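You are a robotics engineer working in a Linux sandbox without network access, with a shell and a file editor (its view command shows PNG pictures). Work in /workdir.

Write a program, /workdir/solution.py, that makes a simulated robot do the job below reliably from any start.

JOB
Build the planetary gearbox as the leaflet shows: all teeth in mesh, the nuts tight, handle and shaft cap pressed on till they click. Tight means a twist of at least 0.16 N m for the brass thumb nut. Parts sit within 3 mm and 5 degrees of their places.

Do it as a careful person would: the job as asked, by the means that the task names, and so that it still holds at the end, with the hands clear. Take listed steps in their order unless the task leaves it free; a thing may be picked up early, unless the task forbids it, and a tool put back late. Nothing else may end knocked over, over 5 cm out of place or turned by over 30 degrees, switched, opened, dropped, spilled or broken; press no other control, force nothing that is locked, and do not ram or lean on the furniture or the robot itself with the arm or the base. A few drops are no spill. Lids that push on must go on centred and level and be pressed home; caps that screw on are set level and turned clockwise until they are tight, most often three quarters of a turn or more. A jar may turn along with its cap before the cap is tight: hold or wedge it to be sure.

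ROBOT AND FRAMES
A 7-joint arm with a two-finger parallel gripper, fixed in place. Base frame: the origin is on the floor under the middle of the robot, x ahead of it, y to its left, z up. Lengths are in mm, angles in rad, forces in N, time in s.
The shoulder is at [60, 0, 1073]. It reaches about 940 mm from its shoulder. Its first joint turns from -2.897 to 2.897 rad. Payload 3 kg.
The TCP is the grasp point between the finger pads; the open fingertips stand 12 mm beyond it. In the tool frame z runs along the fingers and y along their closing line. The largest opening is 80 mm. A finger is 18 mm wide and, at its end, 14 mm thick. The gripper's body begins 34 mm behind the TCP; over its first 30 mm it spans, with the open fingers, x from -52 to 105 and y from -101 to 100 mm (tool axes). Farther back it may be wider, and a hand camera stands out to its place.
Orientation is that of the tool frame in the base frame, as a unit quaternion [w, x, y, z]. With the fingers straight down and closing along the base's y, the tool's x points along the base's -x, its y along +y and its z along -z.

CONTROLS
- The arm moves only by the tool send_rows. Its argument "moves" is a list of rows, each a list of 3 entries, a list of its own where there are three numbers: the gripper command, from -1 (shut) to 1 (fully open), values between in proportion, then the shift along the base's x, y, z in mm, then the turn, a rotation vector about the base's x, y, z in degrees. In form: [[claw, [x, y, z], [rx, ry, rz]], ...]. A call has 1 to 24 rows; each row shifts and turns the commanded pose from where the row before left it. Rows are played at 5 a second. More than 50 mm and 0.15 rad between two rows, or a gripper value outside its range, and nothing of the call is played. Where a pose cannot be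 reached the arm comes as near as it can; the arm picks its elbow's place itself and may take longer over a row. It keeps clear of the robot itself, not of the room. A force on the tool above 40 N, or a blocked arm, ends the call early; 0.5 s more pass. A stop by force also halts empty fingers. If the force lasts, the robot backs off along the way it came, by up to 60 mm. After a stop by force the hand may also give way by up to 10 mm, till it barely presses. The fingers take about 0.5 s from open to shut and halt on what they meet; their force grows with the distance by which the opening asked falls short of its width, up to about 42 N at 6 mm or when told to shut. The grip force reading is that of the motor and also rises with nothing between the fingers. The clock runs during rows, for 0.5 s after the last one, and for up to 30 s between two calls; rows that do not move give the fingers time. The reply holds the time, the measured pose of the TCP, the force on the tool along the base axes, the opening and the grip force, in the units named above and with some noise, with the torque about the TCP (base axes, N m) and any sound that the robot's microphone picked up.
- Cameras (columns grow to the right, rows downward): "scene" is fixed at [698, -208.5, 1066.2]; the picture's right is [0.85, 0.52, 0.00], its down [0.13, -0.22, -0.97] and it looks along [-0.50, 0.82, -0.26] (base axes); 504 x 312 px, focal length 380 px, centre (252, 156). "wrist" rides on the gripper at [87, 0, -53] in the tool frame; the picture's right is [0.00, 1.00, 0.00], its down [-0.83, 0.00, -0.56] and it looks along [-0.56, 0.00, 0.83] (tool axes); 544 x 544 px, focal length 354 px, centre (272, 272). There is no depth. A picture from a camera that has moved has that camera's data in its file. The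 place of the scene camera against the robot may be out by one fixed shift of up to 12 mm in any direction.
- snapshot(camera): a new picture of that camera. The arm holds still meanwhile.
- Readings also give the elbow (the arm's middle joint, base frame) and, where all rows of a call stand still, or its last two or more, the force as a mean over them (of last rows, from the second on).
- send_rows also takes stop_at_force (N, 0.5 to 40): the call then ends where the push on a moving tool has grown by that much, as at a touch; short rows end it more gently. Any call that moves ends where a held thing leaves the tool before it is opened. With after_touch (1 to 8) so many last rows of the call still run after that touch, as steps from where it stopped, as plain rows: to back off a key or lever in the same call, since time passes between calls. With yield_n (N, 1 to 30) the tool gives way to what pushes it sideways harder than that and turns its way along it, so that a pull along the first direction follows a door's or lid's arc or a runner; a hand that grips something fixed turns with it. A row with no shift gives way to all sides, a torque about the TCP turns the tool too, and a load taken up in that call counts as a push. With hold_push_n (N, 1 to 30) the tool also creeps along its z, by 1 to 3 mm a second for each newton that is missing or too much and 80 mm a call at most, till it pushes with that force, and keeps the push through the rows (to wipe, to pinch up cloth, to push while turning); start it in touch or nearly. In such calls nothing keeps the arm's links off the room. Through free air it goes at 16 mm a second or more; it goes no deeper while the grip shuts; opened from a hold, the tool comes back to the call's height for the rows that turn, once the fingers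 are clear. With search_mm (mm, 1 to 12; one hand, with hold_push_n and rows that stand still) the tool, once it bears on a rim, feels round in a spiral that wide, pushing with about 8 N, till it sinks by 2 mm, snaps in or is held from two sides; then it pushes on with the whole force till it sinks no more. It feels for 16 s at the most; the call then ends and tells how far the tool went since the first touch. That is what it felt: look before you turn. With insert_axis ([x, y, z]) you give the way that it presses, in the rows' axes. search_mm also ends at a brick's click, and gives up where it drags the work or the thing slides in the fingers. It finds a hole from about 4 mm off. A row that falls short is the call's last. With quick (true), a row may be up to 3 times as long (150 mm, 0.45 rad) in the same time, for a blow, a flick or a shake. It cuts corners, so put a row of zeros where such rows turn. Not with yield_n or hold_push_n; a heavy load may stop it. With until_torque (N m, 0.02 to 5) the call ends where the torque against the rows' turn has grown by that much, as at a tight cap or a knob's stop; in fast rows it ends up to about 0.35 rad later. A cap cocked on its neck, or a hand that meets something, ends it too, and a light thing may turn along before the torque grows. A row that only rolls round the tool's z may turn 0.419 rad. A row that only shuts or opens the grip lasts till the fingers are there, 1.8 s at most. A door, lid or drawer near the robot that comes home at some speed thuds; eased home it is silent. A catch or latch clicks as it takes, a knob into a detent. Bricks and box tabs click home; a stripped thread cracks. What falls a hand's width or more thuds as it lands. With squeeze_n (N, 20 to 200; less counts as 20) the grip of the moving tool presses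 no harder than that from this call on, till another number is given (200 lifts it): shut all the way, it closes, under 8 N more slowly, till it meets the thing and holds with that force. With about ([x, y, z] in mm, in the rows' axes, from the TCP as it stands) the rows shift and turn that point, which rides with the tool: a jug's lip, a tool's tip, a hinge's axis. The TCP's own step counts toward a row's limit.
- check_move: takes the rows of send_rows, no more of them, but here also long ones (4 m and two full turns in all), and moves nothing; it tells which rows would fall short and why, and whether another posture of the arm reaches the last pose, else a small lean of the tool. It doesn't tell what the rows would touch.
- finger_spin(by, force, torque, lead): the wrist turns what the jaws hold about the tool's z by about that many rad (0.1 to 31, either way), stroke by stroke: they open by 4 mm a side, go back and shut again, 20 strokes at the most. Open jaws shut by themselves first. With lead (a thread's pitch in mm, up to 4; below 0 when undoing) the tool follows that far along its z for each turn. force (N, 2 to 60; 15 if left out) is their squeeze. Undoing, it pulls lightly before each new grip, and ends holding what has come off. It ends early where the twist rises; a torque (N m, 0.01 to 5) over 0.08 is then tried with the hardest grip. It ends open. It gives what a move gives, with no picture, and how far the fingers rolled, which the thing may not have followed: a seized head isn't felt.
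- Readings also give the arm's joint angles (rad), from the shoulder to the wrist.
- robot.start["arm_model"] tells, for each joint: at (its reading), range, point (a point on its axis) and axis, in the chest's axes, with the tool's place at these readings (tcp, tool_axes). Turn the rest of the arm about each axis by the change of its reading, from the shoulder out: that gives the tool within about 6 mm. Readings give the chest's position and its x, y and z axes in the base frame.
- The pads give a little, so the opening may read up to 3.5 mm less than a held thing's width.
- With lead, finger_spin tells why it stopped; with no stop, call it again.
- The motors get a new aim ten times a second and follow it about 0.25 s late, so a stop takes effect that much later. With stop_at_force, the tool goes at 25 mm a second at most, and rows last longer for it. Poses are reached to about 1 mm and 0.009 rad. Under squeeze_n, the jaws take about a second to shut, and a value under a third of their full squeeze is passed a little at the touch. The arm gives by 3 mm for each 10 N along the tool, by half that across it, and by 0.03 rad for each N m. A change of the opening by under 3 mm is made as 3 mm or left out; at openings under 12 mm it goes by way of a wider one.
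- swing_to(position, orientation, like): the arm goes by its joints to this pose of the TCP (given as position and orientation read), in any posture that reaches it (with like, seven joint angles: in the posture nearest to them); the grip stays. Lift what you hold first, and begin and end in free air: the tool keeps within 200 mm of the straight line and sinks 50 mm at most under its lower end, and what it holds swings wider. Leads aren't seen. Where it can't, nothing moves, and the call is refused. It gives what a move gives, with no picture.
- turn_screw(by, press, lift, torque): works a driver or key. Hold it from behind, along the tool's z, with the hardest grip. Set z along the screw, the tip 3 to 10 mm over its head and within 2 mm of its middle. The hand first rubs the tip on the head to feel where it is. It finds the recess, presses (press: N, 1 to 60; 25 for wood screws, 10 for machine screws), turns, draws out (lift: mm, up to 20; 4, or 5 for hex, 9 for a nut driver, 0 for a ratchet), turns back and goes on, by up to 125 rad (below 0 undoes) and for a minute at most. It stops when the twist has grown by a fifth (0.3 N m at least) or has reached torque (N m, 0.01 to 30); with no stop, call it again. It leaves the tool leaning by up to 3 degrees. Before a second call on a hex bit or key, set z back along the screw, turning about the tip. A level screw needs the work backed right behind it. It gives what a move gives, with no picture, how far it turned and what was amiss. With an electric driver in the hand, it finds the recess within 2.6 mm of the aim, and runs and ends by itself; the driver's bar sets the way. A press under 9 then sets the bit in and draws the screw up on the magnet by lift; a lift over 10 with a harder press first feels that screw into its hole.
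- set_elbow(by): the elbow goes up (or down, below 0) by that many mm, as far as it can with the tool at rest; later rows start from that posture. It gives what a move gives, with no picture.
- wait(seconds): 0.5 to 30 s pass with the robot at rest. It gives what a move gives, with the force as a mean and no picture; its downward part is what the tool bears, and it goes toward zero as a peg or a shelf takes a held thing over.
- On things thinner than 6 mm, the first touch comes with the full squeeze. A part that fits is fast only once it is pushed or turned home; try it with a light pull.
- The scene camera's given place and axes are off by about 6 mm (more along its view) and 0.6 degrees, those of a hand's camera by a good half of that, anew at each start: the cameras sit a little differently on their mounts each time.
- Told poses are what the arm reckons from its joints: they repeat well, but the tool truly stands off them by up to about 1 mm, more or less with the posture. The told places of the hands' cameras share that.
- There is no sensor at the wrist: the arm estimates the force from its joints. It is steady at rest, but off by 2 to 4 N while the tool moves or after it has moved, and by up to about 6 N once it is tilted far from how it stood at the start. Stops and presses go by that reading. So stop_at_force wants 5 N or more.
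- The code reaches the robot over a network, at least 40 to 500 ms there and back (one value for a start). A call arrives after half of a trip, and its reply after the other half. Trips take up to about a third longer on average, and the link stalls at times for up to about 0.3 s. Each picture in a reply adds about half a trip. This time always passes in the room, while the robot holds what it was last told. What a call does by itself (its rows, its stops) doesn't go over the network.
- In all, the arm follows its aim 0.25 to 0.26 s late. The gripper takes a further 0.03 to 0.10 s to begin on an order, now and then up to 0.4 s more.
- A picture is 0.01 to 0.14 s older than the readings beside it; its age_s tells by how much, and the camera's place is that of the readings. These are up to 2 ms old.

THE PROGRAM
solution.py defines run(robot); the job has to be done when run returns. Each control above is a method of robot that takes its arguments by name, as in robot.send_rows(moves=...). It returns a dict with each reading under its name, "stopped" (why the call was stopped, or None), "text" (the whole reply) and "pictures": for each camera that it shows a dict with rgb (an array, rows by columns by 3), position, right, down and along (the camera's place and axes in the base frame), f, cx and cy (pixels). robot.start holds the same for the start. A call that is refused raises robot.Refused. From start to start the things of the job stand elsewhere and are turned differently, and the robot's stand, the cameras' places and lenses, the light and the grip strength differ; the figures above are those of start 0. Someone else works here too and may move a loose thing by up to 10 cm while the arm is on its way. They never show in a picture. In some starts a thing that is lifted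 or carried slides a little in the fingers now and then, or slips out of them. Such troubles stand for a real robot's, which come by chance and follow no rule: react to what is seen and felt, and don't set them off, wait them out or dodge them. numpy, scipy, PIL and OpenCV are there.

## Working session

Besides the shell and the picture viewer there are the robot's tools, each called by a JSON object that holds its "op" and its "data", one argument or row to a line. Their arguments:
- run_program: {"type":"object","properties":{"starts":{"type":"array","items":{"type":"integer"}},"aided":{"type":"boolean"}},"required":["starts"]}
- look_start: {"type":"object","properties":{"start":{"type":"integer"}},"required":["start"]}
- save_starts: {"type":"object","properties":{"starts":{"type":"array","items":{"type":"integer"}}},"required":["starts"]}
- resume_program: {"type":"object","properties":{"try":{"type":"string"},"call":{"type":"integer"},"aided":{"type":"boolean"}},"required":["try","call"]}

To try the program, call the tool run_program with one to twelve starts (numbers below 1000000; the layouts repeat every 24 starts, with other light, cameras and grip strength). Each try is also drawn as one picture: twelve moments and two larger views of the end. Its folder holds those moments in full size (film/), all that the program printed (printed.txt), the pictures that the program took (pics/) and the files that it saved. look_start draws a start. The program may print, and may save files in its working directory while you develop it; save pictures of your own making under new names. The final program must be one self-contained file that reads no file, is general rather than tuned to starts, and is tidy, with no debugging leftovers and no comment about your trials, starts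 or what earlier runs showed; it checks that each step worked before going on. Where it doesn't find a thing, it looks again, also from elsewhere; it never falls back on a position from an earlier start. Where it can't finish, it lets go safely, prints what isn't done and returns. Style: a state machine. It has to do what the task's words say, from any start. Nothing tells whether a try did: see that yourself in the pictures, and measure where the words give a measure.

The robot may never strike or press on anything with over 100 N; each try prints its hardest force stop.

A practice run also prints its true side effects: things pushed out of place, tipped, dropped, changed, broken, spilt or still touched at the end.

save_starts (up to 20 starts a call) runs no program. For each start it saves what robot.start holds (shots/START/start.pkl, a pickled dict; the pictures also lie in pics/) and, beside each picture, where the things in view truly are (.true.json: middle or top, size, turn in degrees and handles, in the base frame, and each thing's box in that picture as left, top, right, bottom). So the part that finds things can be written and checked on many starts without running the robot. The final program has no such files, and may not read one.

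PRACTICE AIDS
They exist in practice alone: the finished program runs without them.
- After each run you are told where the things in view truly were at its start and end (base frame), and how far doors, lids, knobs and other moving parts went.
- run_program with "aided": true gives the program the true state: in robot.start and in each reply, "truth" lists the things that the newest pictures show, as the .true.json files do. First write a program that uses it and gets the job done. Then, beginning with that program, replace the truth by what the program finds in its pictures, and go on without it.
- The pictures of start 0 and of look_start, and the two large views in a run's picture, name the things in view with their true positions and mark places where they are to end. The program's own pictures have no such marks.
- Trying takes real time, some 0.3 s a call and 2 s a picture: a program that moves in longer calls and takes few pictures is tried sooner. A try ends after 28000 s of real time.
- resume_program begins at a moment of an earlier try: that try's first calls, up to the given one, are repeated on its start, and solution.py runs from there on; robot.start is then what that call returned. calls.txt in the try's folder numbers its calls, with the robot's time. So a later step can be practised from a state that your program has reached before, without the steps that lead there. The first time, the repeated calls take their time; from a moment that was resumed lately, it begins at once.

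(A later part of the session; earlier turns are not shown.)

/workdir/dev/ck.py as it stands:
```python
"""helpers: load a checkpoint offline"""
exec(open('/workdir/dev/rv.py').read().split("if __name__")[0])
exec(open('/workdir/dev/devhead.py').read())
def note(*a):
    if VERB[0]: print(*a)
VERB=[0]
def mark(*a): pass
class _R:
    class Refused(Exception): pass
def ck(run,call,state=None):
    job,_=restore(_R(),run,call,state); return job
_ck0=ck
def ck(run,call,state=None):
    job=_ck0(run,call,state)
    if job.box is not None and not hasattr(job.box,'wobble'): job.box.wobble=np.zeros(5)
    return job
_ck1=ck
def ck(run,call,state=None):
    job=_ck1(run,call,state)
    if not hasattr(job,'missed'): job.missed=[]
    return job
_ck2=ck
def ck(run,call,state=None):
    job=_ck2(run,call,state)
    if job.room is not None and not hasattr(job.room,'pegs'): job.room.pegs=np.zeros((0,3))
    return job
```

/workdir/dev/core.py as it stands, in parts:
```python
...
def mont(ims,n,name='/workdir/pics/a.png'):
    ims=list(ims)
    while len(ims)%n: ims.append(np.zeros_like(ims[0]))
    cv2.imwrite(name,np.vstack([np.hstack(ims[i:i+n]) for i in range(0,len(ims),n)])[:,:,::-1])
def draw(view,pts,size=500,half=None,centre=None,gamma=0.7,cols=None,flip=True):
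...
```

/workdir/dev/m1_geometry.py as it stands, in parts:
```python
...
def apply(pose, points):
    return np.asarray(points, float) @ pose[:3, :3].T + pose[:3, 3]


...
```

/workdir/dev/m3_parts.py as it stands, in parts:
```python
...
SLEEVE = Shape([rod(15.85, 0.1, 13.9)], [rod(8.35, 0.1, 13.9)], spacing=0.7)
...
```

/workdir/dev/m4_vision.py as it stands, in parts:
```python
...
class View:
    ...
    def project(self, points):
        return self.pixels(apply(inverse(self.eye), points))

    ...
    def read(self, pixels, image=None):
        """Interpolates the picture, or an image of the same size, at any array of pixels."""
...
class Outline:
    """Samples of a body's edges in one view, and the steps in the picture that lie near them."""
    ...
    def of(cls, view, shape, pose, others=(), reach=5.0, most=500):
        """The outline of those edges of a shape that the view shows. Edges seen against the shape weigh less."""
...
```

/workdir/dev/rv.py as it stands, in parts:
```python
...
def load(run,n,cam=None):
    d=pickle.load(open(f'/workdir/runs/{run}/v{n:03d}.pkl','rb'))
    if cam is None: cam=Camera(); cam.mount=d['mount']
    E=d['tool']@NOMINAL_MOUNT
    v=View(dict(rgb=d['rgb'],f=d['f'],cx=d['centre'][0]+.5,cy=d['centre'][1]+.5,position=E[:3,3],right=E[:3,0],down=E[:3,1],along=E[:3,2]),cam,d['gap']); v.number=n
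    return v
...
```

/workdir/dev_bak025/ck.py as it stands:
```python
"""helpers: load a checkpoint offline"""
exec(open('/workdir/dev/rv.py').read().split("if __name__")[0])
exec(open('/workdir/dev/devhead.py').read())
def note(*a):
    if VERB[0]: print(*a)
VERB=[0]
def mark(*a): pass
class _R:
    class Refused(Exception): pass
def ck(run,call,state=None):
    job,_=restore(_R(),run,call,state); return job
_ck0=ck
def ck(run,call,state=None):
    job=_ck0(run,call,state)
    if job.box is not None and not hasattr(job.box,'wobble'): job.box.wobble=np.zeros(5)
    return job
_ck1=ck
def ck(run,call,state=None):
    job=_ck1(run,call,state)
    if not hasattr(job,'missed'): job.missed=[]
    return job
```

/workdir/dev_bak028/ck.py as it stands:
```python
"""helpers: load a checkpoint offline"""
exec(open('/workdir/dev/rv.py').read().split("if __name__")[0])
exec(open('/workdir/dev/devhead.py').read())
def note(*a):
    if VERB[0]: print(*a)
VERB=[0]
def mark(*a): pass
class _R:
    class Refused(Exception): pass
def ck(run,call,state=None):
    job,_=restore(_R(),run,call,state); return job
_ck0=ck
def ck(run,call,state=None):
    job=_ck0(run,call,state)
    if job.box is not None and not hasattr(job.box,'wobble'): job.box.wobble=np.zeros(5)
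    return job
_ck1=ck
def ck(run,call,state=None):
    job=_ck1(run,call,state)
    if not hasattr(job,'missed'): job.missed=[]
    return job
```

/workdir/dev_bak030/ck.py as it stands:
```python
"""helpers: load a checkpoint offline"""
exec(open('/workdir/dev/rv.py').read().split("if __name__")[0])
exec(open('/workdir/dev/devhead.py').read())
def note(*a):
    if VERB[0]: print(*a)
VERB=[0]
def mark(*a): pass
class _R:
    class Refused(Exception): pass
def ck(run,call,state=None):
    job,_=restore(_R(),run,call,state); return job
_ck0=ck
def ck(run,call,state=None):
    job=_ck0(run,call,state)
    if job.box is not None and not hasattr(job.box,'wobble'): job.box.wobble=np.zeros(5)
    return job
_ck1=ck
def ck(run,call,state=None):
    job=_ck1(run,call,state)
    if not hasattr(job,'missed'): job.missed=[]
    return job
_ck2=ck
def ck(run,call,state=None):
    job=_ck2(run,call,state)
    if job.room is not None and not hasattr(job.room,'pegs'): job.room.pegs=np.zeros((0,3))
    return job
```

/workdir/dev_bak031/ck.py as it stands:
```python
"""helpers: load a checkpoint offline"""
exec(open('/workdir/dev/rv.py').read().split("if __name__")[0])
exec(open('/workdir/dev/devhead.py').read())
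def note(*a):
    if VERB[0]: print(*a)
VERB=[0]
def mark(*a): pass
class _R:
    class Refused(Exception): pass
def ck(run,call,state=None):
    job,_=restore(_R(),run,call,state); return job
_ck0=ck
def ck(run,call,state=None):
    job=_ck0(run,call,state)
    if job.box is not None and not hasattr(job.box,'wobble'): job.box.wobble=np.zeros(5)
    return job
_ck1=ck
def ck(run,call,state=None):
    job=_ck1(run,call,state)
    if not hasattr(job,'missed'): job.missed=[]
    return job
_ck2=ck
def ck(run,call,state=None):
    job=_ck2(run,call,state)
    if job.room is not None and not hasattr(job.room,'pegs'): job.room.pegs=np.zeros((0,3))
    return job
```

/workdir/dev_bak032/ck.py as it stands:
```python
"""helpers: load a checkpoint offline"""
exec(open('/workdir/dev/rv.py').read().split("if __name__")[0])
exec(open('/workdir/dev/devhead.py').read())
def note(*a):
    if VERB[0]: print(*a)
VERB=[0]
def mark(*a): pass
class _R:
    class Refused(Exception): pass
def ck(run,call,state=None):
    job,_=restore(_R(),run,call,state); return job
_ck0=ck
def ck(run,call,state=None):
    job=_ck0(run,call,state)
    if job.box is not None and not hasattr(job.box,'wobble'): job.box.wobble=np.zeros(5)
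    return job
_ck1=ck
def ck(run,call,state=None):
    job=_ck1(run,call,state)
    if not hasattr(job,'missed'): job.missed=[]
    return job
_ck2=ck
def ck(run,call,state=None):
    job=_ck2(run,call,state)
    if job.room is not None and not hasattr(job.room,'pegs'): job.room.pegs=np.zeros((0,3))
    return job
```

```bash
cd /workdir && cat dev/m1_geometry.py dev/m2_shape.py dev/m3_parts.py
```

```text
"""Builds the planetary gearbox in the leaflet's order, guided by the hand camera and by touch.

The job is the state machine at the end of this file (class Job). Its plain course is

    find_foot > survey > for each part: choose > approach > take > carry > align > ... > retreat > check > finish
        collar, carrier, ring, gears, sleeves, bridge, crank:   ... lower > release ...
        bearings, cap, handle:                                  ... start > press ...
        nuts:                                                   ... lower > spin > tighten ...
    > inspect > withdraw > report

The other states put right what a check finds amiss: a part that was moved, has slipped or fallen, or does not go on.
"""
import contextlib
import copy
import functools
import itertools

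import cv2
import numpy as np
from scipy import ndimage
from scipy.spatial import cKDTree
from scipy.spatial.transform import Rotation

# ----------------------------------------------------------------------------------------------
# Geometry. Poses are 4 x 4 matrices, lengths are in mm and angles in degrees.
# ----------------------------------------------------------------------------------------------

UP = np.array([0.0, 0.0, 1.0])


def unit(v):
    v = np.asarray(v, float)
    return v / np.maximum(np.linalg.norm(v, axis=-1, keepdims=True), 1e-12)


def shift(*xyz):
    pose = np.eye(4)
    pose[:3, 3] = xyz[0] if len(xyz) == 1 else xyz
    return pose


def turn(axis, angle):
    pose = np.eye(4)
    axis = np.eye(3)["xyz".index(axis)] if isinstance(axis, str) else unit(axis)
    pose[:3, :3] = Rotation.from_rotvec(axis * angle, degrees=True).as_matrix()
    return pose


def nudge(step):
    """The pose that a shift and a rotation vector (six numbers) make."""
    pose = shift(step[:3])
    pose[:3, :3] = Rotation.from_rotvec(step[3:6], degrees=True).as_matrix()
    return pose


def difference(pose, start):
    """The shift and the rotation vector, in the outer frame, that lead from start to pose."""
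    rotation = Rotation.from_matrix(pose[:3, :3] @ start[:3, :3].T).as_rotvec(degrees=True)
    return np.r_[pose[:3, 3] - start[:3, 3], rotation]


def moved(pose, step):
    """The inverse of difference: the pose after a shift and a turn about its own origin."""
    result = nudge(np.r_[0, 0, 0, step[3:6]]) @ pose
    result[:3, 3] = pose[:3, 3] + step[:3]
    return result


def inverse(pose):
    result = np.eye(4)
    result[:3, :3] = pose[:3, :3].T
    result[:3, 3] = -pose[:3, :3].T @ pose[:3, 3]
    return result


def apply(pose, points):
    return np.asarray(points, float) @ pose[:3, :3].T + pose[:3, 3]


def polar(radius, angle, z=0.0):
    return np.array([radius * np.cos(np.radians(angle)), radius * np.sin(np.radians(angle)), z])


def bearing_of(vector):
    return float(np.degrees(np.arctan2(vector[1], vector[0])))


def yaw_of(pose):
    return bearing_of(pose[:3, 0])


def tilt_of(pose):
    return float(np.degrees(np.arccos(np.clip(pose[2, 2], -1, 1))))


def wrap(angle, period=360.0):
    return (angle + period / 2) % period - period / 2


def apart(a, b):
    """The level distance between two poses or points."""
    a, b = (np.asarray(v)[:2, 3] if np.ndim(v) == 2 else np.asarray(v)[:2] for v in (a, b))
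    return float(np.linalg.norm(a - b))


def level(pose):
    """The same pose with its z axis set upright."""
    return moved(pose, np.r_[0, 0, 0, swing(pose[:3, 2], UP)])


def swing(a, b):
    """The shortest rotation vector that takes direction a to direction b."""
    normal = np.cross(a, b)
    return unit(normal) * np.degrees(np.arctan2(np.linalg.norm(normal), np.dot(a, b)))


# ----------------------------------------------------------------------------------------------
# Shapes. Every part is a stack of upright prisms, some of them holes.
# ----------------------------------------------------------------------------------------------

def circle(diameter, centre=(0, 0), corners=None):
    corners = corners or int(np.clip(diameter * 3, 48, 240))
    angles = np.arange(corners) * 2 * np.pi / corners
    return np.c_[np.cos(angles), np.sin(angles)] * diameter / 2 + np.asarray(centre)[:2]


def rotated(outline, angle):
    return np.asarray(outline, float) @ turn("z", angle)[:2, :2].T


def box(x0, x1, y0, y1):
    return np.array([[x0, y0], [x1, y0], [x1, y1], [x0, y1]], float)


def toothed(count, flank, phase=0.0):
    """A gear's outline from one flank of a tooth, given as rising (radius, half width) pairs."""
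    tooth = [(r, -w) for r, w in flank] + [(r, w) for r, w in flank[::-1]]
    return np.vstack([rotated(tooth, phase + 360.0 * k / count) for k in range(count)])


class Shape:
    """A rigid body: a map of its columns for solid tests and samples of its edges and faces."""

    CELL = 0.2

    def __init__(self, solids, holes=(), marks=(), spacing=1.0):
        self.prisms = [(o, z0, z1, 1) for o, z0, z1 in solids] + [(o, z0, z1, -1) for o, z0, z1 in holes]
        corners = np.vstack([prism[0] for prism in self.prisms])
        self.origin = corners.min(0) - 1
        self._map_columns(np.ceil((corners.max(0) + 1 - self.origin) / self.CELL).astype(int))
        self.bottom, self.top = min(s[1] for s in solids), max(s[2] for s in solids)
        self.radius = float(np.linalg.norm(corners, axis=1).max())
        self.middle = np.array([0, 0, (self.bottom + self.top) / 2])
        self.reach = float(np.hypot(self.radius, (self.top - self.bottom) / 2))
        self._sample(spacing)
        self.cloud = np.vstack([self.point[self.sharp][::2], self.skin[::7]])
        for outline, z, facing in marks:
            self._paint(np.c_[outline, np.full(len(outline), z)], facing)

    def _map_columns(self, size):
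        self.low = np.full(size[::-1], np.inf, np.float32)
        self.high = -self.low
        for outline, z0, z1, sign in self.prisms:
            mask = np.zeros(self.low.shape, np.uint8)
            cv2.fillPoly(mask, [np.round((outline - self.origin) / self.CELL * 16).astype(np.int32)], 1, shift=4)
            mask = mask > 0
            if sign > 0:
                self.low[mask] = np.minimum(self.low[mask], z0)
                self.high[mask] = np.maximum(self.high[mask], z1)
            else:
                from_below, from_above = mask & (self.low > z0 - 0.01), mask & (self.high < z1 + 0.01)
                self.low[from_below] = z1
                self.high[from_above] = z0

    def contains(self, points):
        cell = np.round((points[..., :2] - self.origin) / self.CELL).astype(int)
        column = np.clip(cell[..., 0], 0, self.low.shape[1] - 1)
        row = np.clip(cell[..., 1], 0, self.low.shape[0] - 1)
        return (points[..., 2] > self.low[row, column]) & (points[..., 2] < self.high[row, column])

    def _sample(self, spacing):
        edges, faces = [], []
        for index, (outline, z0, z1, sign) in enumerate(self.prisms):
            start = np.c_[outline, np.zeros(len(outline))]
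            side = np.roll(start, -1, 0) - start
            length = np.linalg.norm(side, axis=1)
            normal = sign * np.cross(unit(side), UP)
            ends = np.cumsum(length)
            along = (np.arange(int(ends[-1] / spacing)) + 0.5) * ends[-1] / int(ends[-1] / spacing)
            k = np.searchsorted(ends, along)
            rim = start[k] + unit(side)[k] * (along - ends[k] + length[k])[:, None]
            for z, facing in ((z0, -sign), (z1, sign)) if sign > 0 else ((z0, -1), (z1, 1)):
                edges.append((rim + z * UP, unit(side)[k], normal[k], np.tile(facing * UP, (len(k), 1)), index))
            before = np.roll(normal, 1, 0)
            convex = sign * np.cross(before, normal)[:, 2] > -0.1
            for z in np.arange(z0 + spacing / 2, z1, spacing):
                edges.append((start[convex] + z * UP, np.tile(UP, (convex.sum(), 1)),
                              before[convex], normal[convex], index))
            for z in np.arange(z0 + spacing, z1 - spacing / 2, 2 * spacing):
                faces.append((rim[::2] + z * UP, normal[k][::2]))
        point, tangent, first, second = (np.vstack([e[i] for e in edges]) for i in range(4))
        prism = np.concatenate([np.full(len(e[0]), e[4]) for e in edges])
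        sharp = np.sum(first * second, 1) < 0.8
        real = self.contains(point - 0.35 * (first + second)) & ~self.contains(point + 0.35 * (first + second))
        for a, b in ((first, second), (second, first)):
            real &= ~(sharp & self.contains(point + 0.45 * a - 0.35 * b))
        self.point, self.tangent, self.first, self.second, self.sharp, self.prism = (
            values[real] for values in (point, tangent, first, second, sharp, prism))
        stride = int(1.5 * spacing / self.CELL)
        rows, columns = np.nonzero((self.high > self.low)[::stride, ::stride])
        xy = np.c_[columns, rows] * stride * self.CELL + self.origin
        for heights, facing in ((self.high, UP), (self.low, -UP)):
            faces.append((np.c_[xy, heights[rows * stride, columns * stride]], np.tile(facing, (len(xy), 1))))
        skin, outward = (np.vstack([f[i] for f in faces]) for i in range(2))
        bare = self.contains(skin - 0.35 * outward) & ~self.contains(skin + 0.35 * outward)
        self.skin, self.outward = skin[bare], outward[bare]

    def _paint(self, line, facing):
        """Adds a line where the colour changes on a level face."""
        normal = np.tile(facing * UP, (len(line), 1))
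        self.point = np.vstack([self.point, line])
        self.tangent = np.vstack([self.tangent, unit(np.roll(line, -1, 0) - np.roll(line, 1, 0))])
        self.first, self.second = np.vstack([self.first, normal]), np.vstack([self.second, normal])
        self.sharp = np.r_[self.sharp, np.ones(len(line), bool)]
        self.prism = np.r_[self.prism, np.full(len(line), -1)]

    def meets(self, points, rays):
        """Tells for each point whether its ray meets the body (all in the body's frame)."""
        nearest = np.sum((self.middle - points) * rays, 1)
        half = self.reach ** 2 - np.sum((self.middle - points) ** 2, 1) + nearest ** 2
        near = np.nonzero((half > 0) & (nearest + np.sqrt(np.abs(half)) > 0))[0]
        met = np.zeros(len(points), bool)
        if len(near):
            enter = np.maximum(nearest[near] - np.sqrt(half[near]), 0)
            leave = nearest[near] + np.sqrt(half[near])
            steps = np.linspace(0, 1, int(np.clip(2 * self.reach, 40, 110))) ** 1.5
            depth = enter[:, None] + (leave - enter)[:, None] * steps
            met[near] = self.contains(points[near, None] + rays[near, None] * depth[..., None]).any(1)
        return met


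# ----------------------------------------------------------------------------------------------
# The parts, each in its own frame: z from its underside, x along its first arm, lug or tooth.
# ----------------------------------------------------------------------------------------------

THIRDS = (0, 120, 240)
POST_RADIUS, PIN_RADIUS, CRANK_RADIUS = 74.0, 36.0, 40.0
TEETH = toothed(12, [(13.1, 1.6), (17, 1.8), (20.85, 0.5)])


def rod(diameter, bottom, top, centre=(0, 0)):
    return circle(diameter, centre), bottom, top


def rods(diameter, bottom, top, radius):
    return [rod(diameter, bottom, top, polar(radius, angle)) for angle in THIRDS]


def spokes(length, bottom, top):
    return [(rotated(box(0, length, -7.9, 7.9), angle), bottom, top) for angle in THIRDS]


def hexagon(across, bottom, top):
    return rotated(circle(across / np.cos(np.pi / 6), corners=6), 30), bottom, top


FOOT = Shape([rod(175.6, 1.5, 12), rod(7.63, 12, 85.9), *rods(15.6, 12, 25.8, POST_RADIUS),
              *rods(7.63, 25.8, 60.4, POST_RADIUS), *rods(5.9, 60.4, 72.3, POST_RADIUS)], spacing=1.5)
COLLAR = Shape([rod(21.8, 0.2, 7.8)], [rod(8.7, 0.2, 7.8)], spacing=0.7)
CARRIER = Shape([rod(25.6, 0.2, 5.8), *spokes(43.8, 0.2, 5.8), *rods(7.65, 5.8, 23.3, PIN_RADIUS)],
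                [rod(8.3, 0.2, 5.8)])
BEARING = Shape([rod(21.8, 0.1, 6.9)], [rod(8.5, 0.1, 6.9)], spacing=0.7,
                marks=[(circle(d), z, facing) for d in (11.2, 18.4) for z, facing in ((0.1, -1), (6.9, 1))])
RING = Shape([rod(131.6, 0.15, 13.85), *rods(21.6, 0.15, 13.85, POST_RADIUS)],
             [(toothed(36, [(51.8, 3.9), (57, 2.0)], 5), 0.15, 13.85), *rods(9.8, 0.15, 13.85, POST_RADIUS)])
PLANET = Shape([(TEETH, 0.3, 11.8), rod(28.3, 0.3, 12.9), rod(19.55, 12.9, 23.3)],
               [rod(22.4, 0.3, 7), rod(9.8, 7, 23.3)], spacing=0.8)
SUN = Shape([(TEETH, 0.2, 12.4), rod(28.3, 0.2, 13.4), rod(20, 13.4, 37.2), hexagon(15, 37.2, 49.3)],
            [rod(8.4, 0.2, 49.3)], spacing=0.8)
HEXAGON = Shape([hexagon(15, 37.2, 49.3)], [rod(8.4, 37.2, 49.3)], spacing=0.6)
SLEEVE = Shape([rod(15.85, 0.1, 13.9)], [rod(8.35, 0.1, 13.9)], spacing=0.7)
BRIDGE = Shape([rod(37.5, 0.25, 7.75), *spokes(POST_RADIUS, 0.25, 7.75), *rods(21.7, 0.25, 7.75, POST_RADIUS)],
               [rod(22.5, 0.25, 7.75), *rods(9.8, 0.25, 7.75, POST_RADIUS)])
NUT = Shape([rod(15, 0.1, 2.8), rod(23.2, 2.8, 12.8)], [rod(6.6, 0.1, 12.8)], spacing=0.7)
CRANK = Shape([rod(26.9, 0.1, 10), (box(-34.7, 48.75, -7.9, 7.9), 0.1, 10), rod(28.2, 0.1, 14.5, (-34.7, 0)),
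               rod(6.9, 10, 23.2, (CRANK_RADIUS, 0))], [hexagon(15.7, 0.1, 10)])
CAP = Shape([rod(17.65, 0.1, 12.3)], [rod(8, 0.1, 10)], spacing=0.7)
HANDLE = Shape([rod(17.5, 0.1, 21.8), rod(14.5, 21.8, 23.7)], [rod(7.5, 0.1, 14)], spacing=0.7)

FINGER = Shape([(box(-9.3, 9.3, -0.3, 14.5), -6.5, 12.3)]
               + [(box(-10.5, 10.5, 7.5 + 2.2 * k, 16 + 2 * k), -9.5 - 3 * k, -6.5 - 3 * k)
                  for k in range(12)], spacing=2)
FINGER_LINES = (((9.1, 1.5, 9.75), (9.1, 11.5, 9.75)), ((-9.1, 1.5, -5.15), (-9.1, 6.5, -5.15)),
                ((9.1, 9.38, 8.25), (9.1, 9.49, -3.65)), ((9.1, 14.15, 8.25), (9.1, 14.28, -3.65)))


def finger_places(gap):
    return [turn("z", side) @ shift(0, gap / 2, 0) for side in (0, 180)]


def finger_edges(gap):
    """Points on the fingers' edges that the hand camera sees, and their directions (tool frame)."""
    point = np.vstack([np.linspace(a, b, 16) for a, b in FINGER_LINES]) + [0, gap / 2, 0]
    tangent = np.vstack([np.tile(unit(np.subtract(b, a)), (16, 1)) for a, b in FINGER_LINES])
    return np.vstack([point, point * [1, -1, 1]]), np.vstack([tangent, tangent * [1, -1, 1]])


def ramp(value, low, high):
    return np.clip((value - low) / (high - low), 0, 1)


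def tinted(hue, strength, width=13.0):
    """A paint: how well a picture's hue, saturation and brightness agree with a colour."""
    return lambda h, s, b: np.exp(-0.5 * (wrap(h - hue) / width) ** 4) * ramp(s, 0.45 * strength, strength)


def grey(dark, dim, bright, glaring):
    return lambda h, s, b: ramp(s, 0.26, 0.12) * ramp(b, dark, dim) * ramp(b, glaring, bright)


def brass(h, s, b):
    """Polished brass is deep yellow, pale yellow where it glares, or white where it mirrors a lamp."""
    deep = tinted(-80, 0.7, 17)(h, s - 0.45 * ramp(s, 0.7, 0.4) * s, b)
    pale = tinted(-97, 0.1, 15)(h, s, b) * ramp(b, 0.25, 0.45)
    return np.maximum(np.maximum(deep, pale), ramp(b, 0.9, 1.0))


def blurred(image, sigma):
    return cv2.GaussianBlur(image.astype(np.float32), (0, 0), sigma)


def white(h, s, b):
    """A sleeve is the only light grey on a board; on the grey table it is a patch brighter than the rest."""
    light = grey(-0.7, -0.3, 2, 3)(h, s, b)
    on_table, unshaded = ramp(blurred(light, 24), 0.25, 0.5), light
    for _ in range(2):
        excess = b - blurred(unshaded * b, 24) / (blurred(unshaded, 24) + 0.001)
        unshaded = light * ramp(excess, -0.15, 0)
    return on_table * light * ramp(excess, 0.02, 0.2) + (1 - on_table) * grey(-0.9, 0.45, 2, 3)(h, s, b)


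def teeth(h, s, b):
    """The ring gear is as grey as the table, so it is told by the ripple of its teeth."""
    ripple = blurred(np.abs(blurred(np.clip(b, -2, 0.6), 1) - blurred(np.clip(b, -2, 0.6), 3)), 2)
    return ramp(ripple, 0.01, 0.09) * ramp(blurred(grey(-1.6, -0.6, 0.45, 0.9)(h, s, b), 3), 0.1, 0.4)


def round_grips(height, width):
    return [((0, 0, height), yaw, width) for yaw in range(0, 360, 15)]


def pin_grips(points, width):
    return [(point, yaw, width) for point in points for yaw in range(0, 360, 30)]


def arm_grips(height, radii):
    return [(polar(r, a, height), a + side, 16) for r in radii for a in THIRDS for side in (0, 180)]


SIGHTS = np.array([polar(np.sqrt(1 - z * z), 137.5 * k, z) for k, z in enumerate(np.linspace(-0.995, 0.995, 200))])


class Kind:
    """A sort of part: how it looks, after what turn it looks the same, and where it can be held."""

    def __init__(self, name, shape, paint, period=0, grips=(), count=1, reversible=False, painted=None,
                 spare=(), blur=2.2):
        self.name, self.shape, self.paint, self.period = name, shape, paint, period
        self.grips, self.spare, self.count, self.reversible = grips, spare, count, reversible
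        self.painted, self.blur = painted(shape.skin) if painted else 1.0, blur
        self.template = self._template()

    @functools.lru_cache(maxsize=None)
    def outlook(self, index):
        """As seen along one of the SIGHTS: points on the painted faces, and points just outside the contour."""
        shape, sight, chance = self.shape, SIGHTS[index], np.random.default_rng(0)

        def clear(points, weights, count, back):
            points = points[chance.choice(len(points), count, p=weights / weights.sum())]
            hidden = shape.meets(points - back * sight, np.tile(sight, (count, 1)))
            return np.resize(points[~hidden] if not hidden.all() else points, (80, 3))
        facing = (np.maximum(shape.outward @ sight, 0) + 1e-6) * self.painted
        contour = (shape.first @ sight) * (shape.second @ sight) <= 0
        across = np.cross(shape.tangent, sight)[contour]
        outside = unit(across) * np.sign(np.sum(across * (shape.first + shape.second)[contour], 1))[:, None]
        faces = clear(shape.skin + 0.4 * shape.outward, facing, 110, 0)
        halo = clear(shape.point[contour] + self.blur * outside, np.linalg.norm(across, axis=1), 160, 2 * shape.reach)
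        return np.array([faces, halo], np.float32)

    def _template(self):
        """The part from above, averaged over all turns and less its mean, on a 2 mm grid."""
        line = np.arange(-int(self.shape.radius / 2) - 4, int(self.shape.radius / 2) + 5) * 2.0
        radius = np.hypot(*np.meshgrid(line, line))
        rings = np.arange(0, line[-1] + 1)
        points = np.array([[polar(r, a, self.shape.bottom + 3) for a in range(0, 360, 3)] for r in rings])
        cover = np.interp(radius, rings, self.shape.contains(points).mean(1))
        inside = (radius <= line[-1]) & (radius >= line[-1] - 20 if self.shape is FOOT else True)
        template = (cover - cover[inside].mean()) * inside
        return (template / np.sum(template * cover)).astype(np.float32)


KINDS = {kind.name: kind for kind in (
    Kind("carrier", CARRIER, tinted(-83, 0.85), 120, arm_grips(1, (29,)), painted=lambda p: p[:, 2] < 6,
         spare=pin_grips([polar(PIN_RADIUS, a, 11) for a in THIRDS], 7.7)),
    Kind("crank", CRANK, tinted(-5, 0.6), 360, [((0, 0, 1.5), yaw, 27) for yaw in (0, 180)], spare=[
        *(((25, 0, 1.5), yaw, 16) for yaw in (0, 180)), *(((-34.7, 0, 4), yaw, 28) for yaw in (0, 180)),
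        *pin_grips([(CRANK_RADIUS, 0, 13)], 6.9)]),
    Kind("bridge", BRIDGE, tinted(130, 0.4, 16), 120, arm_grips(0.5, (31, 50)), reversible=True),
    Kind("ring", RING, teeth, 120, reversible=True, painted=lambda p: np.hypot(p[:, 0], p[:, 1]) < 57.5, blur=7, grips=[
        (polar(58.6, a + b, 2), a + b + side, 14.5) for a in THIRDS for b in range(25, 100, 10) for side in (90, -90)]),
    Kind("planet", PLANET, tinted(-45, 0.65), 30, round_grips(14.5, 20), 3),
    Kind("sun", SUN, tinted(180, 0.45, 16), 60, round_grips(26, 20)),
    Kind("collar", COLLAR, tinted(60, 0.4, 18), 0, round_grips(1.5, 22), reversible=True),
    Kind("cap", CAP, tinted(-146, 0.55), 0, round_grips(3, 18)),
    Kind("nut", NUT, brass, 0, round_grips(3.5, 24), 3),
    Kind("bearing", BEARING, tinted(-8, 0.45, 16), 0, round_grips(0, 22), 3, True,
         lambda p: np.abs(np.hypot(p[:, 0], p[:, 1]) - 7.4) < 1.4),
    Kind("sleeve", SLEEVE, white, 0, round_grips(3, 16), 3, True),
    Kind("handle", HANDLE, grey(-9, -8, -0.9, -0.4), 0, round_grips(9, 18)))}
BASE = Kind("foot", FOOT, lambda h, s, b: ramp(b, 0.8, -2.2), 120)
CLOTH = tinted(180, 0.3, 25)


def wood(h, s, b):
    return tinted(-60, 0.26, 16)(h, s, b) * ramp(s, 0.6, 0.48)
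```

```bash
cd /workdir && sed -n 1,150p dev/m4_vision.py; cat dev/m4c_clutter.py
```

```text
# ----------------------------------------------------------------------------------------------
# Vision: pictures of the hand camera, and poses fitted to the edges in them.
# ----------------------------------------------------------------------------------------------

GAMMA, DARK = 2.2, 3.4
NOMINAL_MOUNT = shift(86.7, 0, -53.4) @ turn("y", -34.2) @ turn("z", 90)


class Camera:
    """Where a camera truly sits on the tool, and the colour that the grey table has in it."""

    def __init__(self):
        self.mount = NOMINAL_MOUNT.copy()
        self.white = np.full(3, 128.0)


class View:
    """One picture of the hand camera, with the tool's pose, opening and load at that time."""

    def __init__(self, picture, camera, gap):
        self.rgb = np.array(picture["rgb"], np.uint8)
        self.camera, self.gap = camera, gap
        self.focal = picture["f"]
        self.centre = np.array([picture["cx"], picture["cy"]]) - 0.5
        told = shift(picture["position"])
        told[:3, :3] = Rotation.from_matrix(np.c_[picture["right"], picture["down"], picture["along"]]).as_matrix()
        self.tool = told @ inverse(NOMINAL_MOUNT)
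        self.free = cv2.erode(255 - self._covered(self.fingers()), np.ones((5, 5), np.uint8), borderValue=0)
        self.load, self.paintable = [], True

    @property
    def eye(self):
        return self.tool @ self.camera.mount

    def pixels(self, local):
        """Projects points that are given in the camera's frame."""
        return self.centre + self.focal * local[..., :2] / np.maximum(local[..., 2:], 1.0)

    def project(self, points):
        return self.pixels(apply(inverse(self.eye), points))

    def rays(self, pixels):
        flat = (np.asarray(pixels, float) - self.centre) / self.focal
        return unit(np.c_[flat, np.ones(len(flat))] @ self.eye[:3, :3].T)

    def inside(self, pixels, margin=3):
        return np.all((pixels > margin) & (pixels < np.array(self.rgb.shape[1::-1]) - 1 - margin), -1)

    def read(self, pixels, image=None):
        """Interpolates the picture, or an image of the same size, at any array of pixels."""
        image = self.rgb if image is None else image
        flat = np.asarray(pixels, np.float32).reshape(-1, 2)
        count = len(flat)
        flat = np.vstack([flat, np.zeros((1024 - count % 1024, 2), np.float32)]).reshape(-1, 1024, 2)
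        values = cv2.remap(image, flat, None, cv2.INTER_LINEAR, borderMode=cv2.BORDER_REPLICATE)
        return values.reshape((-1,) + image.shape[2:])[:count].reshape(np.shape(pixels)[:-1] + image.shape[2:])

    def contrast(self, pixels, normal):
        """How clear a step the picture has at the pixels, along the normals, from 0 to 1."""
        across, down = (self.read(pixels, image) for image in self._slopes())
        wanted = np.sum((across * normal[..., :1] + down * normal[..., 1:]) ** 2, -1)
        total = np.sum(across ** 2 + down ** 2, -1)
        return wanted ** 2 / ((total + 1e-9) * (total + 0.06 ** 2))

    def _softened(self):
        return cv2.GaussianBlur(self.rgb.astype(np.float32), (0, 0), 0.8)

    @functools.lru_cache(maxsize=4)
    def _slopes(self):
        soft = self._softened()
        scale = 0.5 * (soft + soft.mean(2, keepdims=True)) + 25
        return [cv2.Sobel(soft, cv2.CV_32F, dx, 1 - dx) / 8 / scale for dx in (1, 0)]

    @functools.lru_cache(maxsize=4)
    def light(self):
        """The picture with its values in proportion to the light."""
        return (255 * (np.arange(256, dtype=np.float32) / 255) ** GAMMA)[self.rgb]

    @functools.lru_cache(maxsize=14)
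    def _colours(self):
        """Hue, saturation and brightness of each pixel, as against the table."""
        soft = self._softened()
        red, green, blue = np.log(soft / self.camera.white.astype(np.float32) + 0.06).transpose(2, 0, 1)
        brightness = np.minimum(np.maximum(red, np.maximum(green, blue)), 0.8)
        brightness[(soft.min(2) > 225) & (self.camera.white.max() < 200)] = 1
        hue, saturation = np.degrees(np.arctan2(blue - green, red - green)), np.hypot(blue - green, red - green)
        return np.array([hue, saturation, brightness], np.float16)

    @functools.lru_cache(maxsize=40)
    def painted(self, paint):
        """How well each pixel agrees with a paint, from 0 to 255."""
        return (255 * paint(*self._colours().astype(np.float32)) * self.paintable).astype(np.uint8)

    def without(self, body, others):
        """A copy in which no paint is seen on a body, except where the other bodies may stand before it."""
        view = copy.copy(self)
        view.paintable = self._covered([body]) <= self._covered(others)
        return view

    def fingers(self):
        return [] if self.gap is None else [(FINGER, self.tool @ place) for place in finger_places(self.gap)]

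    def _covered(self, bodies):
        """A mask of the pixels that the bodies cover, holes and all."""
        mask = np.zeros(self.rgb.shape[:2], np.uint8)
        for shape, pose in bodies:
            for outline, z0, z1, _ in shape.prisms:
                corners = np.vstack([np.c_[outline, np.full(len(outline), z)] for z in (z0, z1)])
                cv2.fillConvexPoly(mask, cv2.convexHull(self.project(apply(pose, corners)).astype(np.int32)), 255)
        return mask

    def shows(self, points):
        """Tells which points are in the picture and not behind the fingers."""
        local = apply(inverse(self.eye), points)
        return (self.read(self.pixels(local), self.free) > 127) & (local[..., 2] > 20)

    def sees(self, points, bodies):
        """Tells which points (base frame) are in the picture and not hidden by any of the bodies."""
        local = apply(inverse(self.eye), points)
        seen = self.inside(self.pixels(local)) & (local[:, 2] > 20)
        for shape, pose in bodies:
            rays = unit(self.eye[:3, 3] - points[seen]) @ pose[:3, :3]
            seen[seen] = ~shape.meets(apply(inverse(pose), points[seen]), rays)
        return seen


class Outline:
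    """Samples of a body's edges in one view, and the steps in the picture that lie near them."""

    STEP = 0.5

    def __init__(self, view, pose, point, tangent, reach):
        self.view, self.point, self.reach = view, point, reach
        self.start = view.project(apply(pose, point))
        along = unit(view.project(apply(pose, point + 0.1 * tangent)) - self.start)
        self.normal = along[:, ::-1] * [1, -1]
        if reach:
            self._find_steps(along)

    @classmethod
    def of(cls, view, shape, pose, others=(), reach=5.0, most=500):
        """The outline of those edges of a shape that the view shows. Edges seen against the shape weigh less."""
        sight = unit(apply(inverse(pose), view.eye[:3, 3]) - shape.point)
        first, second = np.sum(shape.first * sight, 1), np.sum(shape.second * sight, 1)
        index = np.nonzero((first * second <= 0) | (shape.sharp & (first > 0.15) & (second > 0.15)))[0]
        index = index[view.inside(view.project(apply(pose, shape.point[index])))]
        index = index[::1 + len(index) // (3 * most)]
        outside = shape.point[index] + 0.45 * unit(shape.first[index] + shape.second[index])


# ----------------------------------------------------------------------------------------------
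# The surroundings: the leaflet and the cloth to keep clear of, the boards to put things down on.
# ----------------------------------------------------------------------------------------------

TABLE, BOARD = 740.0, 8.0


def stereo_points(views):
    """Points of anything with a pattern, from features that two views share."""
    sift, points = cv2.SIFT_create(900, contrastThreshold=0.015), [np.zeros((0, 3))]
    features = [sift.detectAndCompute(view.rgb.mean(2).astype(np.uint8), view.free) for view in views]
    for (a, (spots_a, marks_a)), (b, (spots_b, marks_b)) in itertools.combinations(zip(views, features), 2):
        base = b.eye[:3, 3] - a.eye[:3, 3]
        if len(spots_a) < 2 or len(spots_b) < 2 or not 50 < np.linalg.norm(base) < 330:
            continue
        pairs = [m for m, n in cv2.BFMatcher().knnMatch(marks_a, marks_b, k=2) if m.distance < 0.8 * n.distance]
        if pairs:
            ray_a = a.rays([spots_a[m.queryIdx].pt for m in pairs])
            ray_b = b.rays([spots_b[m.trainIdx].pt for m in pairs])
            normal = np.cross(ray_a, ray_b)
            length = np.sum(np.cross(base, ray_b) * normal, 1) / (np.sum(normal ** 2, 1) + 1e-12)
            good = (np.abs(unit(normal) @ base) < 2) & (length > 80) & (length < 800)
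            points.append(a.eye[:3, 3] + ray_a[good] * length[good, None])
    return np.vstack(points)


def leaflet_points(views, table):
    """Points on the steep printed sheet that stands on the table, if the views show one."""
    points = stereo_points(views)
    points = points[points[:, 2] > table + 15]
    chance, best = np.random.default_rng(0), points[:0]
    for _ in range(1500 if len(points) > 15 else 0):
        a, b, c = points[chance.choice(len(points), 3, replace=False)]
        normal = np.cross(b - a, c - a)
        near = points[np.abs((points - a) @ unit(normal)) < 4]
        if np.linalg.norm(normal) > 1000 and 0.2 < abs(unit(normal)[2]) < 0.75 and len(near) > len(best):
            best = near
    if len(best) < 15:
        return points[:0]
    middle = best.mean(0)
    normal = np.linalg.svd(best - middle, full_matrices=False)[2][2]
    along = unit(np.cross(UP, normal))
    upward = np.cross(normal, along)
    left, right = np.percentile((best - middle) @ along, [1, 99])
    spare = max(50, 420 - (right - left))
    across, up = np.meshgrid(np.arange(left - spare, right + spare, 8), np.arange(0, 310, 8))
    bottom = middle + upward * (table - middle[2]) / upward[2]
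    return bottom + across.reshape(-1, 1) * along + up.reshape(-1, 1) * upward


def patches(cover, smallest):
    """The connected patches of a plan view that have at least so many cells."""
    labels, count = ndimage.label(ndimage.binary_opening(cover > 0.5, iterations=2))
    return [labels == k for k in range(1, count + 1) if np.sum(labels == k) >= smallest]


class Surroundings:
    """What the survey shows of the table besides the parts."""

    def __init__(self, views, foot):
        self.table = foot[2, 3]
        self.leaflet = leaflet_points(views, self.table)
        ground, cover = plan_view(CLOTH, views, foot[:3, 3], 660, self.table + 10, 4)
        heaps = [np.zeros((0, 3))]
        for patch in patches(cover, 420):
            inward = ndimage.distance_transform_edt(ndimage.binary_closing(patch, iterations=3))
            height = np.minimum(25 + 8 * inward, 115)
            heaps.append((ground + height[..., None] * UP)[patch][::3])
        self.cloth = np.vstack(heaps)
        ground, cover = plan_view(wood, views, foot[:3, 3], 660, self.table + BOARD, 4)
        boards, room = np.zeros(cover.shape, np.uint8), np.zeros(cover.shape)
        for patch in patches(cover, 1200):
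            corners = cv2.boxPoints(cv2.minAreaRect(np.argwhere(patch)[:, ::-1].astype(np.int32)))
            cv2.fillConvexPoly(boards, np.round(corners).astype(np.int32), 1)
            room += 4 * ndimage.distance_transform_edt(patch)
        self.boards = ground[::2, ::2][boards[::2, ::2] > 0] - 2.5 * UP
        self.spots, self.room = ground[::3, ::3][room[::3, ::3] > 20], room[::3, ::3][room[::3, ::3] > 20]
        self.points, self.pegs = np.vstack([self.leaflet, self.cloth, self.boards]), np.zeros((0, 3))

    def add_place(self, shape, pose):
        """Notes what a part will leave behind once it is taken: a peg, or room to put things down."""
        if self.is_raised(pose):
            self.pegs = np.vstack([self.pegs, pose[:3, 3]])
            self.points = np.vstack([self.points, pose[:3, 3] + np.outer([0, 3, 6], UP)])
        else:
            self.spots = np.vstack([self.spots, np.r_[apply(pose, shape.middle)[:2], self.table + BOARD]])
            self.room = np.r_[self.room, shape.radius + 15]

    def is_raised(self, pose):
        """Tells whether a part lies level and above the board, as it does on a peg."""
        return tilt_of(pose) < 3 and pose[2, 3] > self.table + BOARD + 2.5

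    def is_by_a_board(self, point):
        return np.linalg.norm(self.boards[:, :2] - point[:2], axis=1).min(initial=99) < 60

    def has_peg(self, point):
        return np.linalg.norm(self.pegs[:, :2] - point[:2], axis=1).min(initial=99) < 12

    def ground(self, point):
        """The height of the table or the board under a point; near a board's edge, the table's."""
        return self.table + BOARD * (np.sum(np.linalg.norm(self.boards[:, :2] - point[:2], axis=1) < 24) >= 26)

    def covers(self, point):
        """Tells whether a point lies under the leaflet or the cloth."""
        tall = np.vstack([self.leaflet[self.leaflet[:, 2] > self.table + 10],
                          self.cloth[self.cloth[:, 2] > self.table + 55]])
        return bool(np.any(np.linalg.norm(tall[:, :2] - point[:2], axis=1) < 9))
```

```bash
cd /workdir && for a in "15 296 330" "18 338 372"; do set -- $a; python dev/lg.py 032_start$1 $2 $3 | grep -E "=====|HELD|SLID|VIEW|OFFSET|DOWN|PLAN|RESIGHT" | cut -c1-140; echo; done
```

```text
===== take sleeve 571.5 call 300
===== carry sleeve 574.3 call 302
===== align sleeve 578.1 call 303
VIEW 72
HELD [-0.14 0.14 -0.35 -0.01 -0.96 -0. ] 0.48
SLID 0.7 [ 5.75 0.17 2.5 -5.36 41.27 -1.95] 0.63 0.05 [0.07 0.02]
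===== set_down sleeve 578.1 call 304
===== choose sleeve 588.1 call 308
PLAN sleeve 13 ((1.0), array([606.91, 43.38, 762.99, 42.11, -0.08, 0.08]))
PLAN sleeve 13 ((0.6), array([667.84, 21.04, 762.8 , 20.02, -0.19, -0.02]))
PLAN sleeve 13 ((0.4), array([580.87, 31.97, 762.87, 12.41, 0. , -0. ]))
===== approach sleeve 588.1 call 308
VIEW 73
RESIGHT [ 5.86 3.55 -0.07 -0.08 -0.18 -0. ] 0.66 [0.27]
VIEW 74
DOWN [ 5.85 3.64 -0. 0.19 -0.89 -0. ] 0.64 [558.59 311.23 747.87]
===== take sleeve 601.2 call 315
===== carry sleeve 604.1 call 317
===== align sleeve 608.1 call 318
VIEW 75
HELD [-0.26 0.06 0.25 -0.3 -0.84 0. ] 0.55
SLID 0.7 [ 4.69 -0.01 3.88 -5.36 41.18 -1.95] 0.64 0.07 [0.06 0.02]
===== set_down sleeve 608.1 call 319
===== choose sleeve 618.2 call 323
PLAN sleeve 13 ((1.0), array([606.91, 43.38, 762.99, 42.11, -0.08, 0.08]))
PLAN sleeve 13 ((0.6), array([667.84, 21.04, 762.8 , 20.02, -0.19, -0.02]))
PLAN sleeve 13 ((0.4), array([580.89, 31.98, 762.87, 11.88, -0. , 0. ]))
===== approach sleeve 618.2 call 323
VIEW 76
RESIGHT [ 3.04 2.68 -0.28 -0.1 -0.19 0. ] 0.68 [0.34]
VIEW 77
DOWN [ 2.71 2.91 -0.07 0.27 -0.59 -0. ] 0.59 [555.47 310.52 747.81]

===== take sleeve 616.7 call 342
===== carry sleeve 619.3 call 344
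===== align sleeve 623.0 call 345
VIEW 79
HELD [-0.12 -0.11 0.37 -0.28 -1.41 0. ] 0.46
SLID 0.7 [ 4.43 -0.11 3.33 -1.78 41.52 -0.65] 0.63 0.12 [0.05 0.08]
===== set_down sleeve 623.0 call 346
===== choose sleeve 632.5 call 350
PLAN sleeve 13 ((0.5), array([579.44, 26.96, 762.59, -5.77, -0. , 0. ]))
===== approach sleeve 632.5 call 350
VIEW 80
RESIGHT [ 3.65 4.38 -0.68 -0.02 -0. 0. ] 0.20 [0.1]
===== choose sleeve 636.3 call 352
PLAN sleeve 13 ((0.5), array([588.57, 27.14, 761.88, -5.95, 0.19, -0.07]))
===== approach sleeve 636.3 call 352
VIEW 81
RESIGHT [ 0.14 -0.19 0.6 -0.08 0.13 0. ] 0.60 [0.47]
VIEW 82
DOWN [0.11 0.09 0.41 0.07 0.02 0. ] 0.52 [583.85 268.66 747.29]
===== take sleeve 646.1 call 359
===== carry sleeve 648.6 call 361
===== align sleeve 652.7 call 362
VIEW 83
HELD [ 0.09 0.02 0.41 0.14 -0.99 0. ] 0.45
SLID 0.7 [ 4.84 -0.24 3.58 -2.22 41.57 -0.81] 0.66 0.02 [0.06 0.08]
===== set_down sleeve 652.7 call 363
===== choose sleeve 662.6 call 367
PLAN sleeve 13 ((0.5), array([579.41, 26.97, 762.59, 5.93, -0. , -0. ]))
===== approach sleeve 662.6 call 367
VIEW 84
RESIGHT [ 6.14 1.34 -0.72 0.2 -0.08 -0. ] 0.50 [0.32]
VIEW 85
DOWN [ 5.6 1.9 0.05 0.55 -0.53 0. ] 0.50 [581.97 264.71 747.63]
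```

```bash
cd /workdir && cat > /tmp/a.py <<'EOF'
exec(open('/workdir/dev/ck.py').read())
ims=[];ims2=[]
for run,n,call in (('032_start15',72,302),('032_start15',75,317),('032_start18',79,344),('032_start18',83,361)):
    job=ck(run,call,'carry'); v=load(run,n,job.arm.camera); T=job.taken
    after=ck(run,call+2,'set_down').held
    c=v.project(apply(v.tool@T,SLEEVE.middle))
    for P,L,col in ((T,ims,(0,255,0)),(after,ims2,(255,0,255))):
        o=Outline.of(v,SLEEVE,v.tool@P,[],reach=3,most=150)
        L.append(draw(v,np.array(list(o.start)),400,half=60,centre=c,cols=[col]*len(o.start)))
mont(ims+ims2,4)
EOF
timeout 100 python /tmp/a.py
```

```text
(no output)
```

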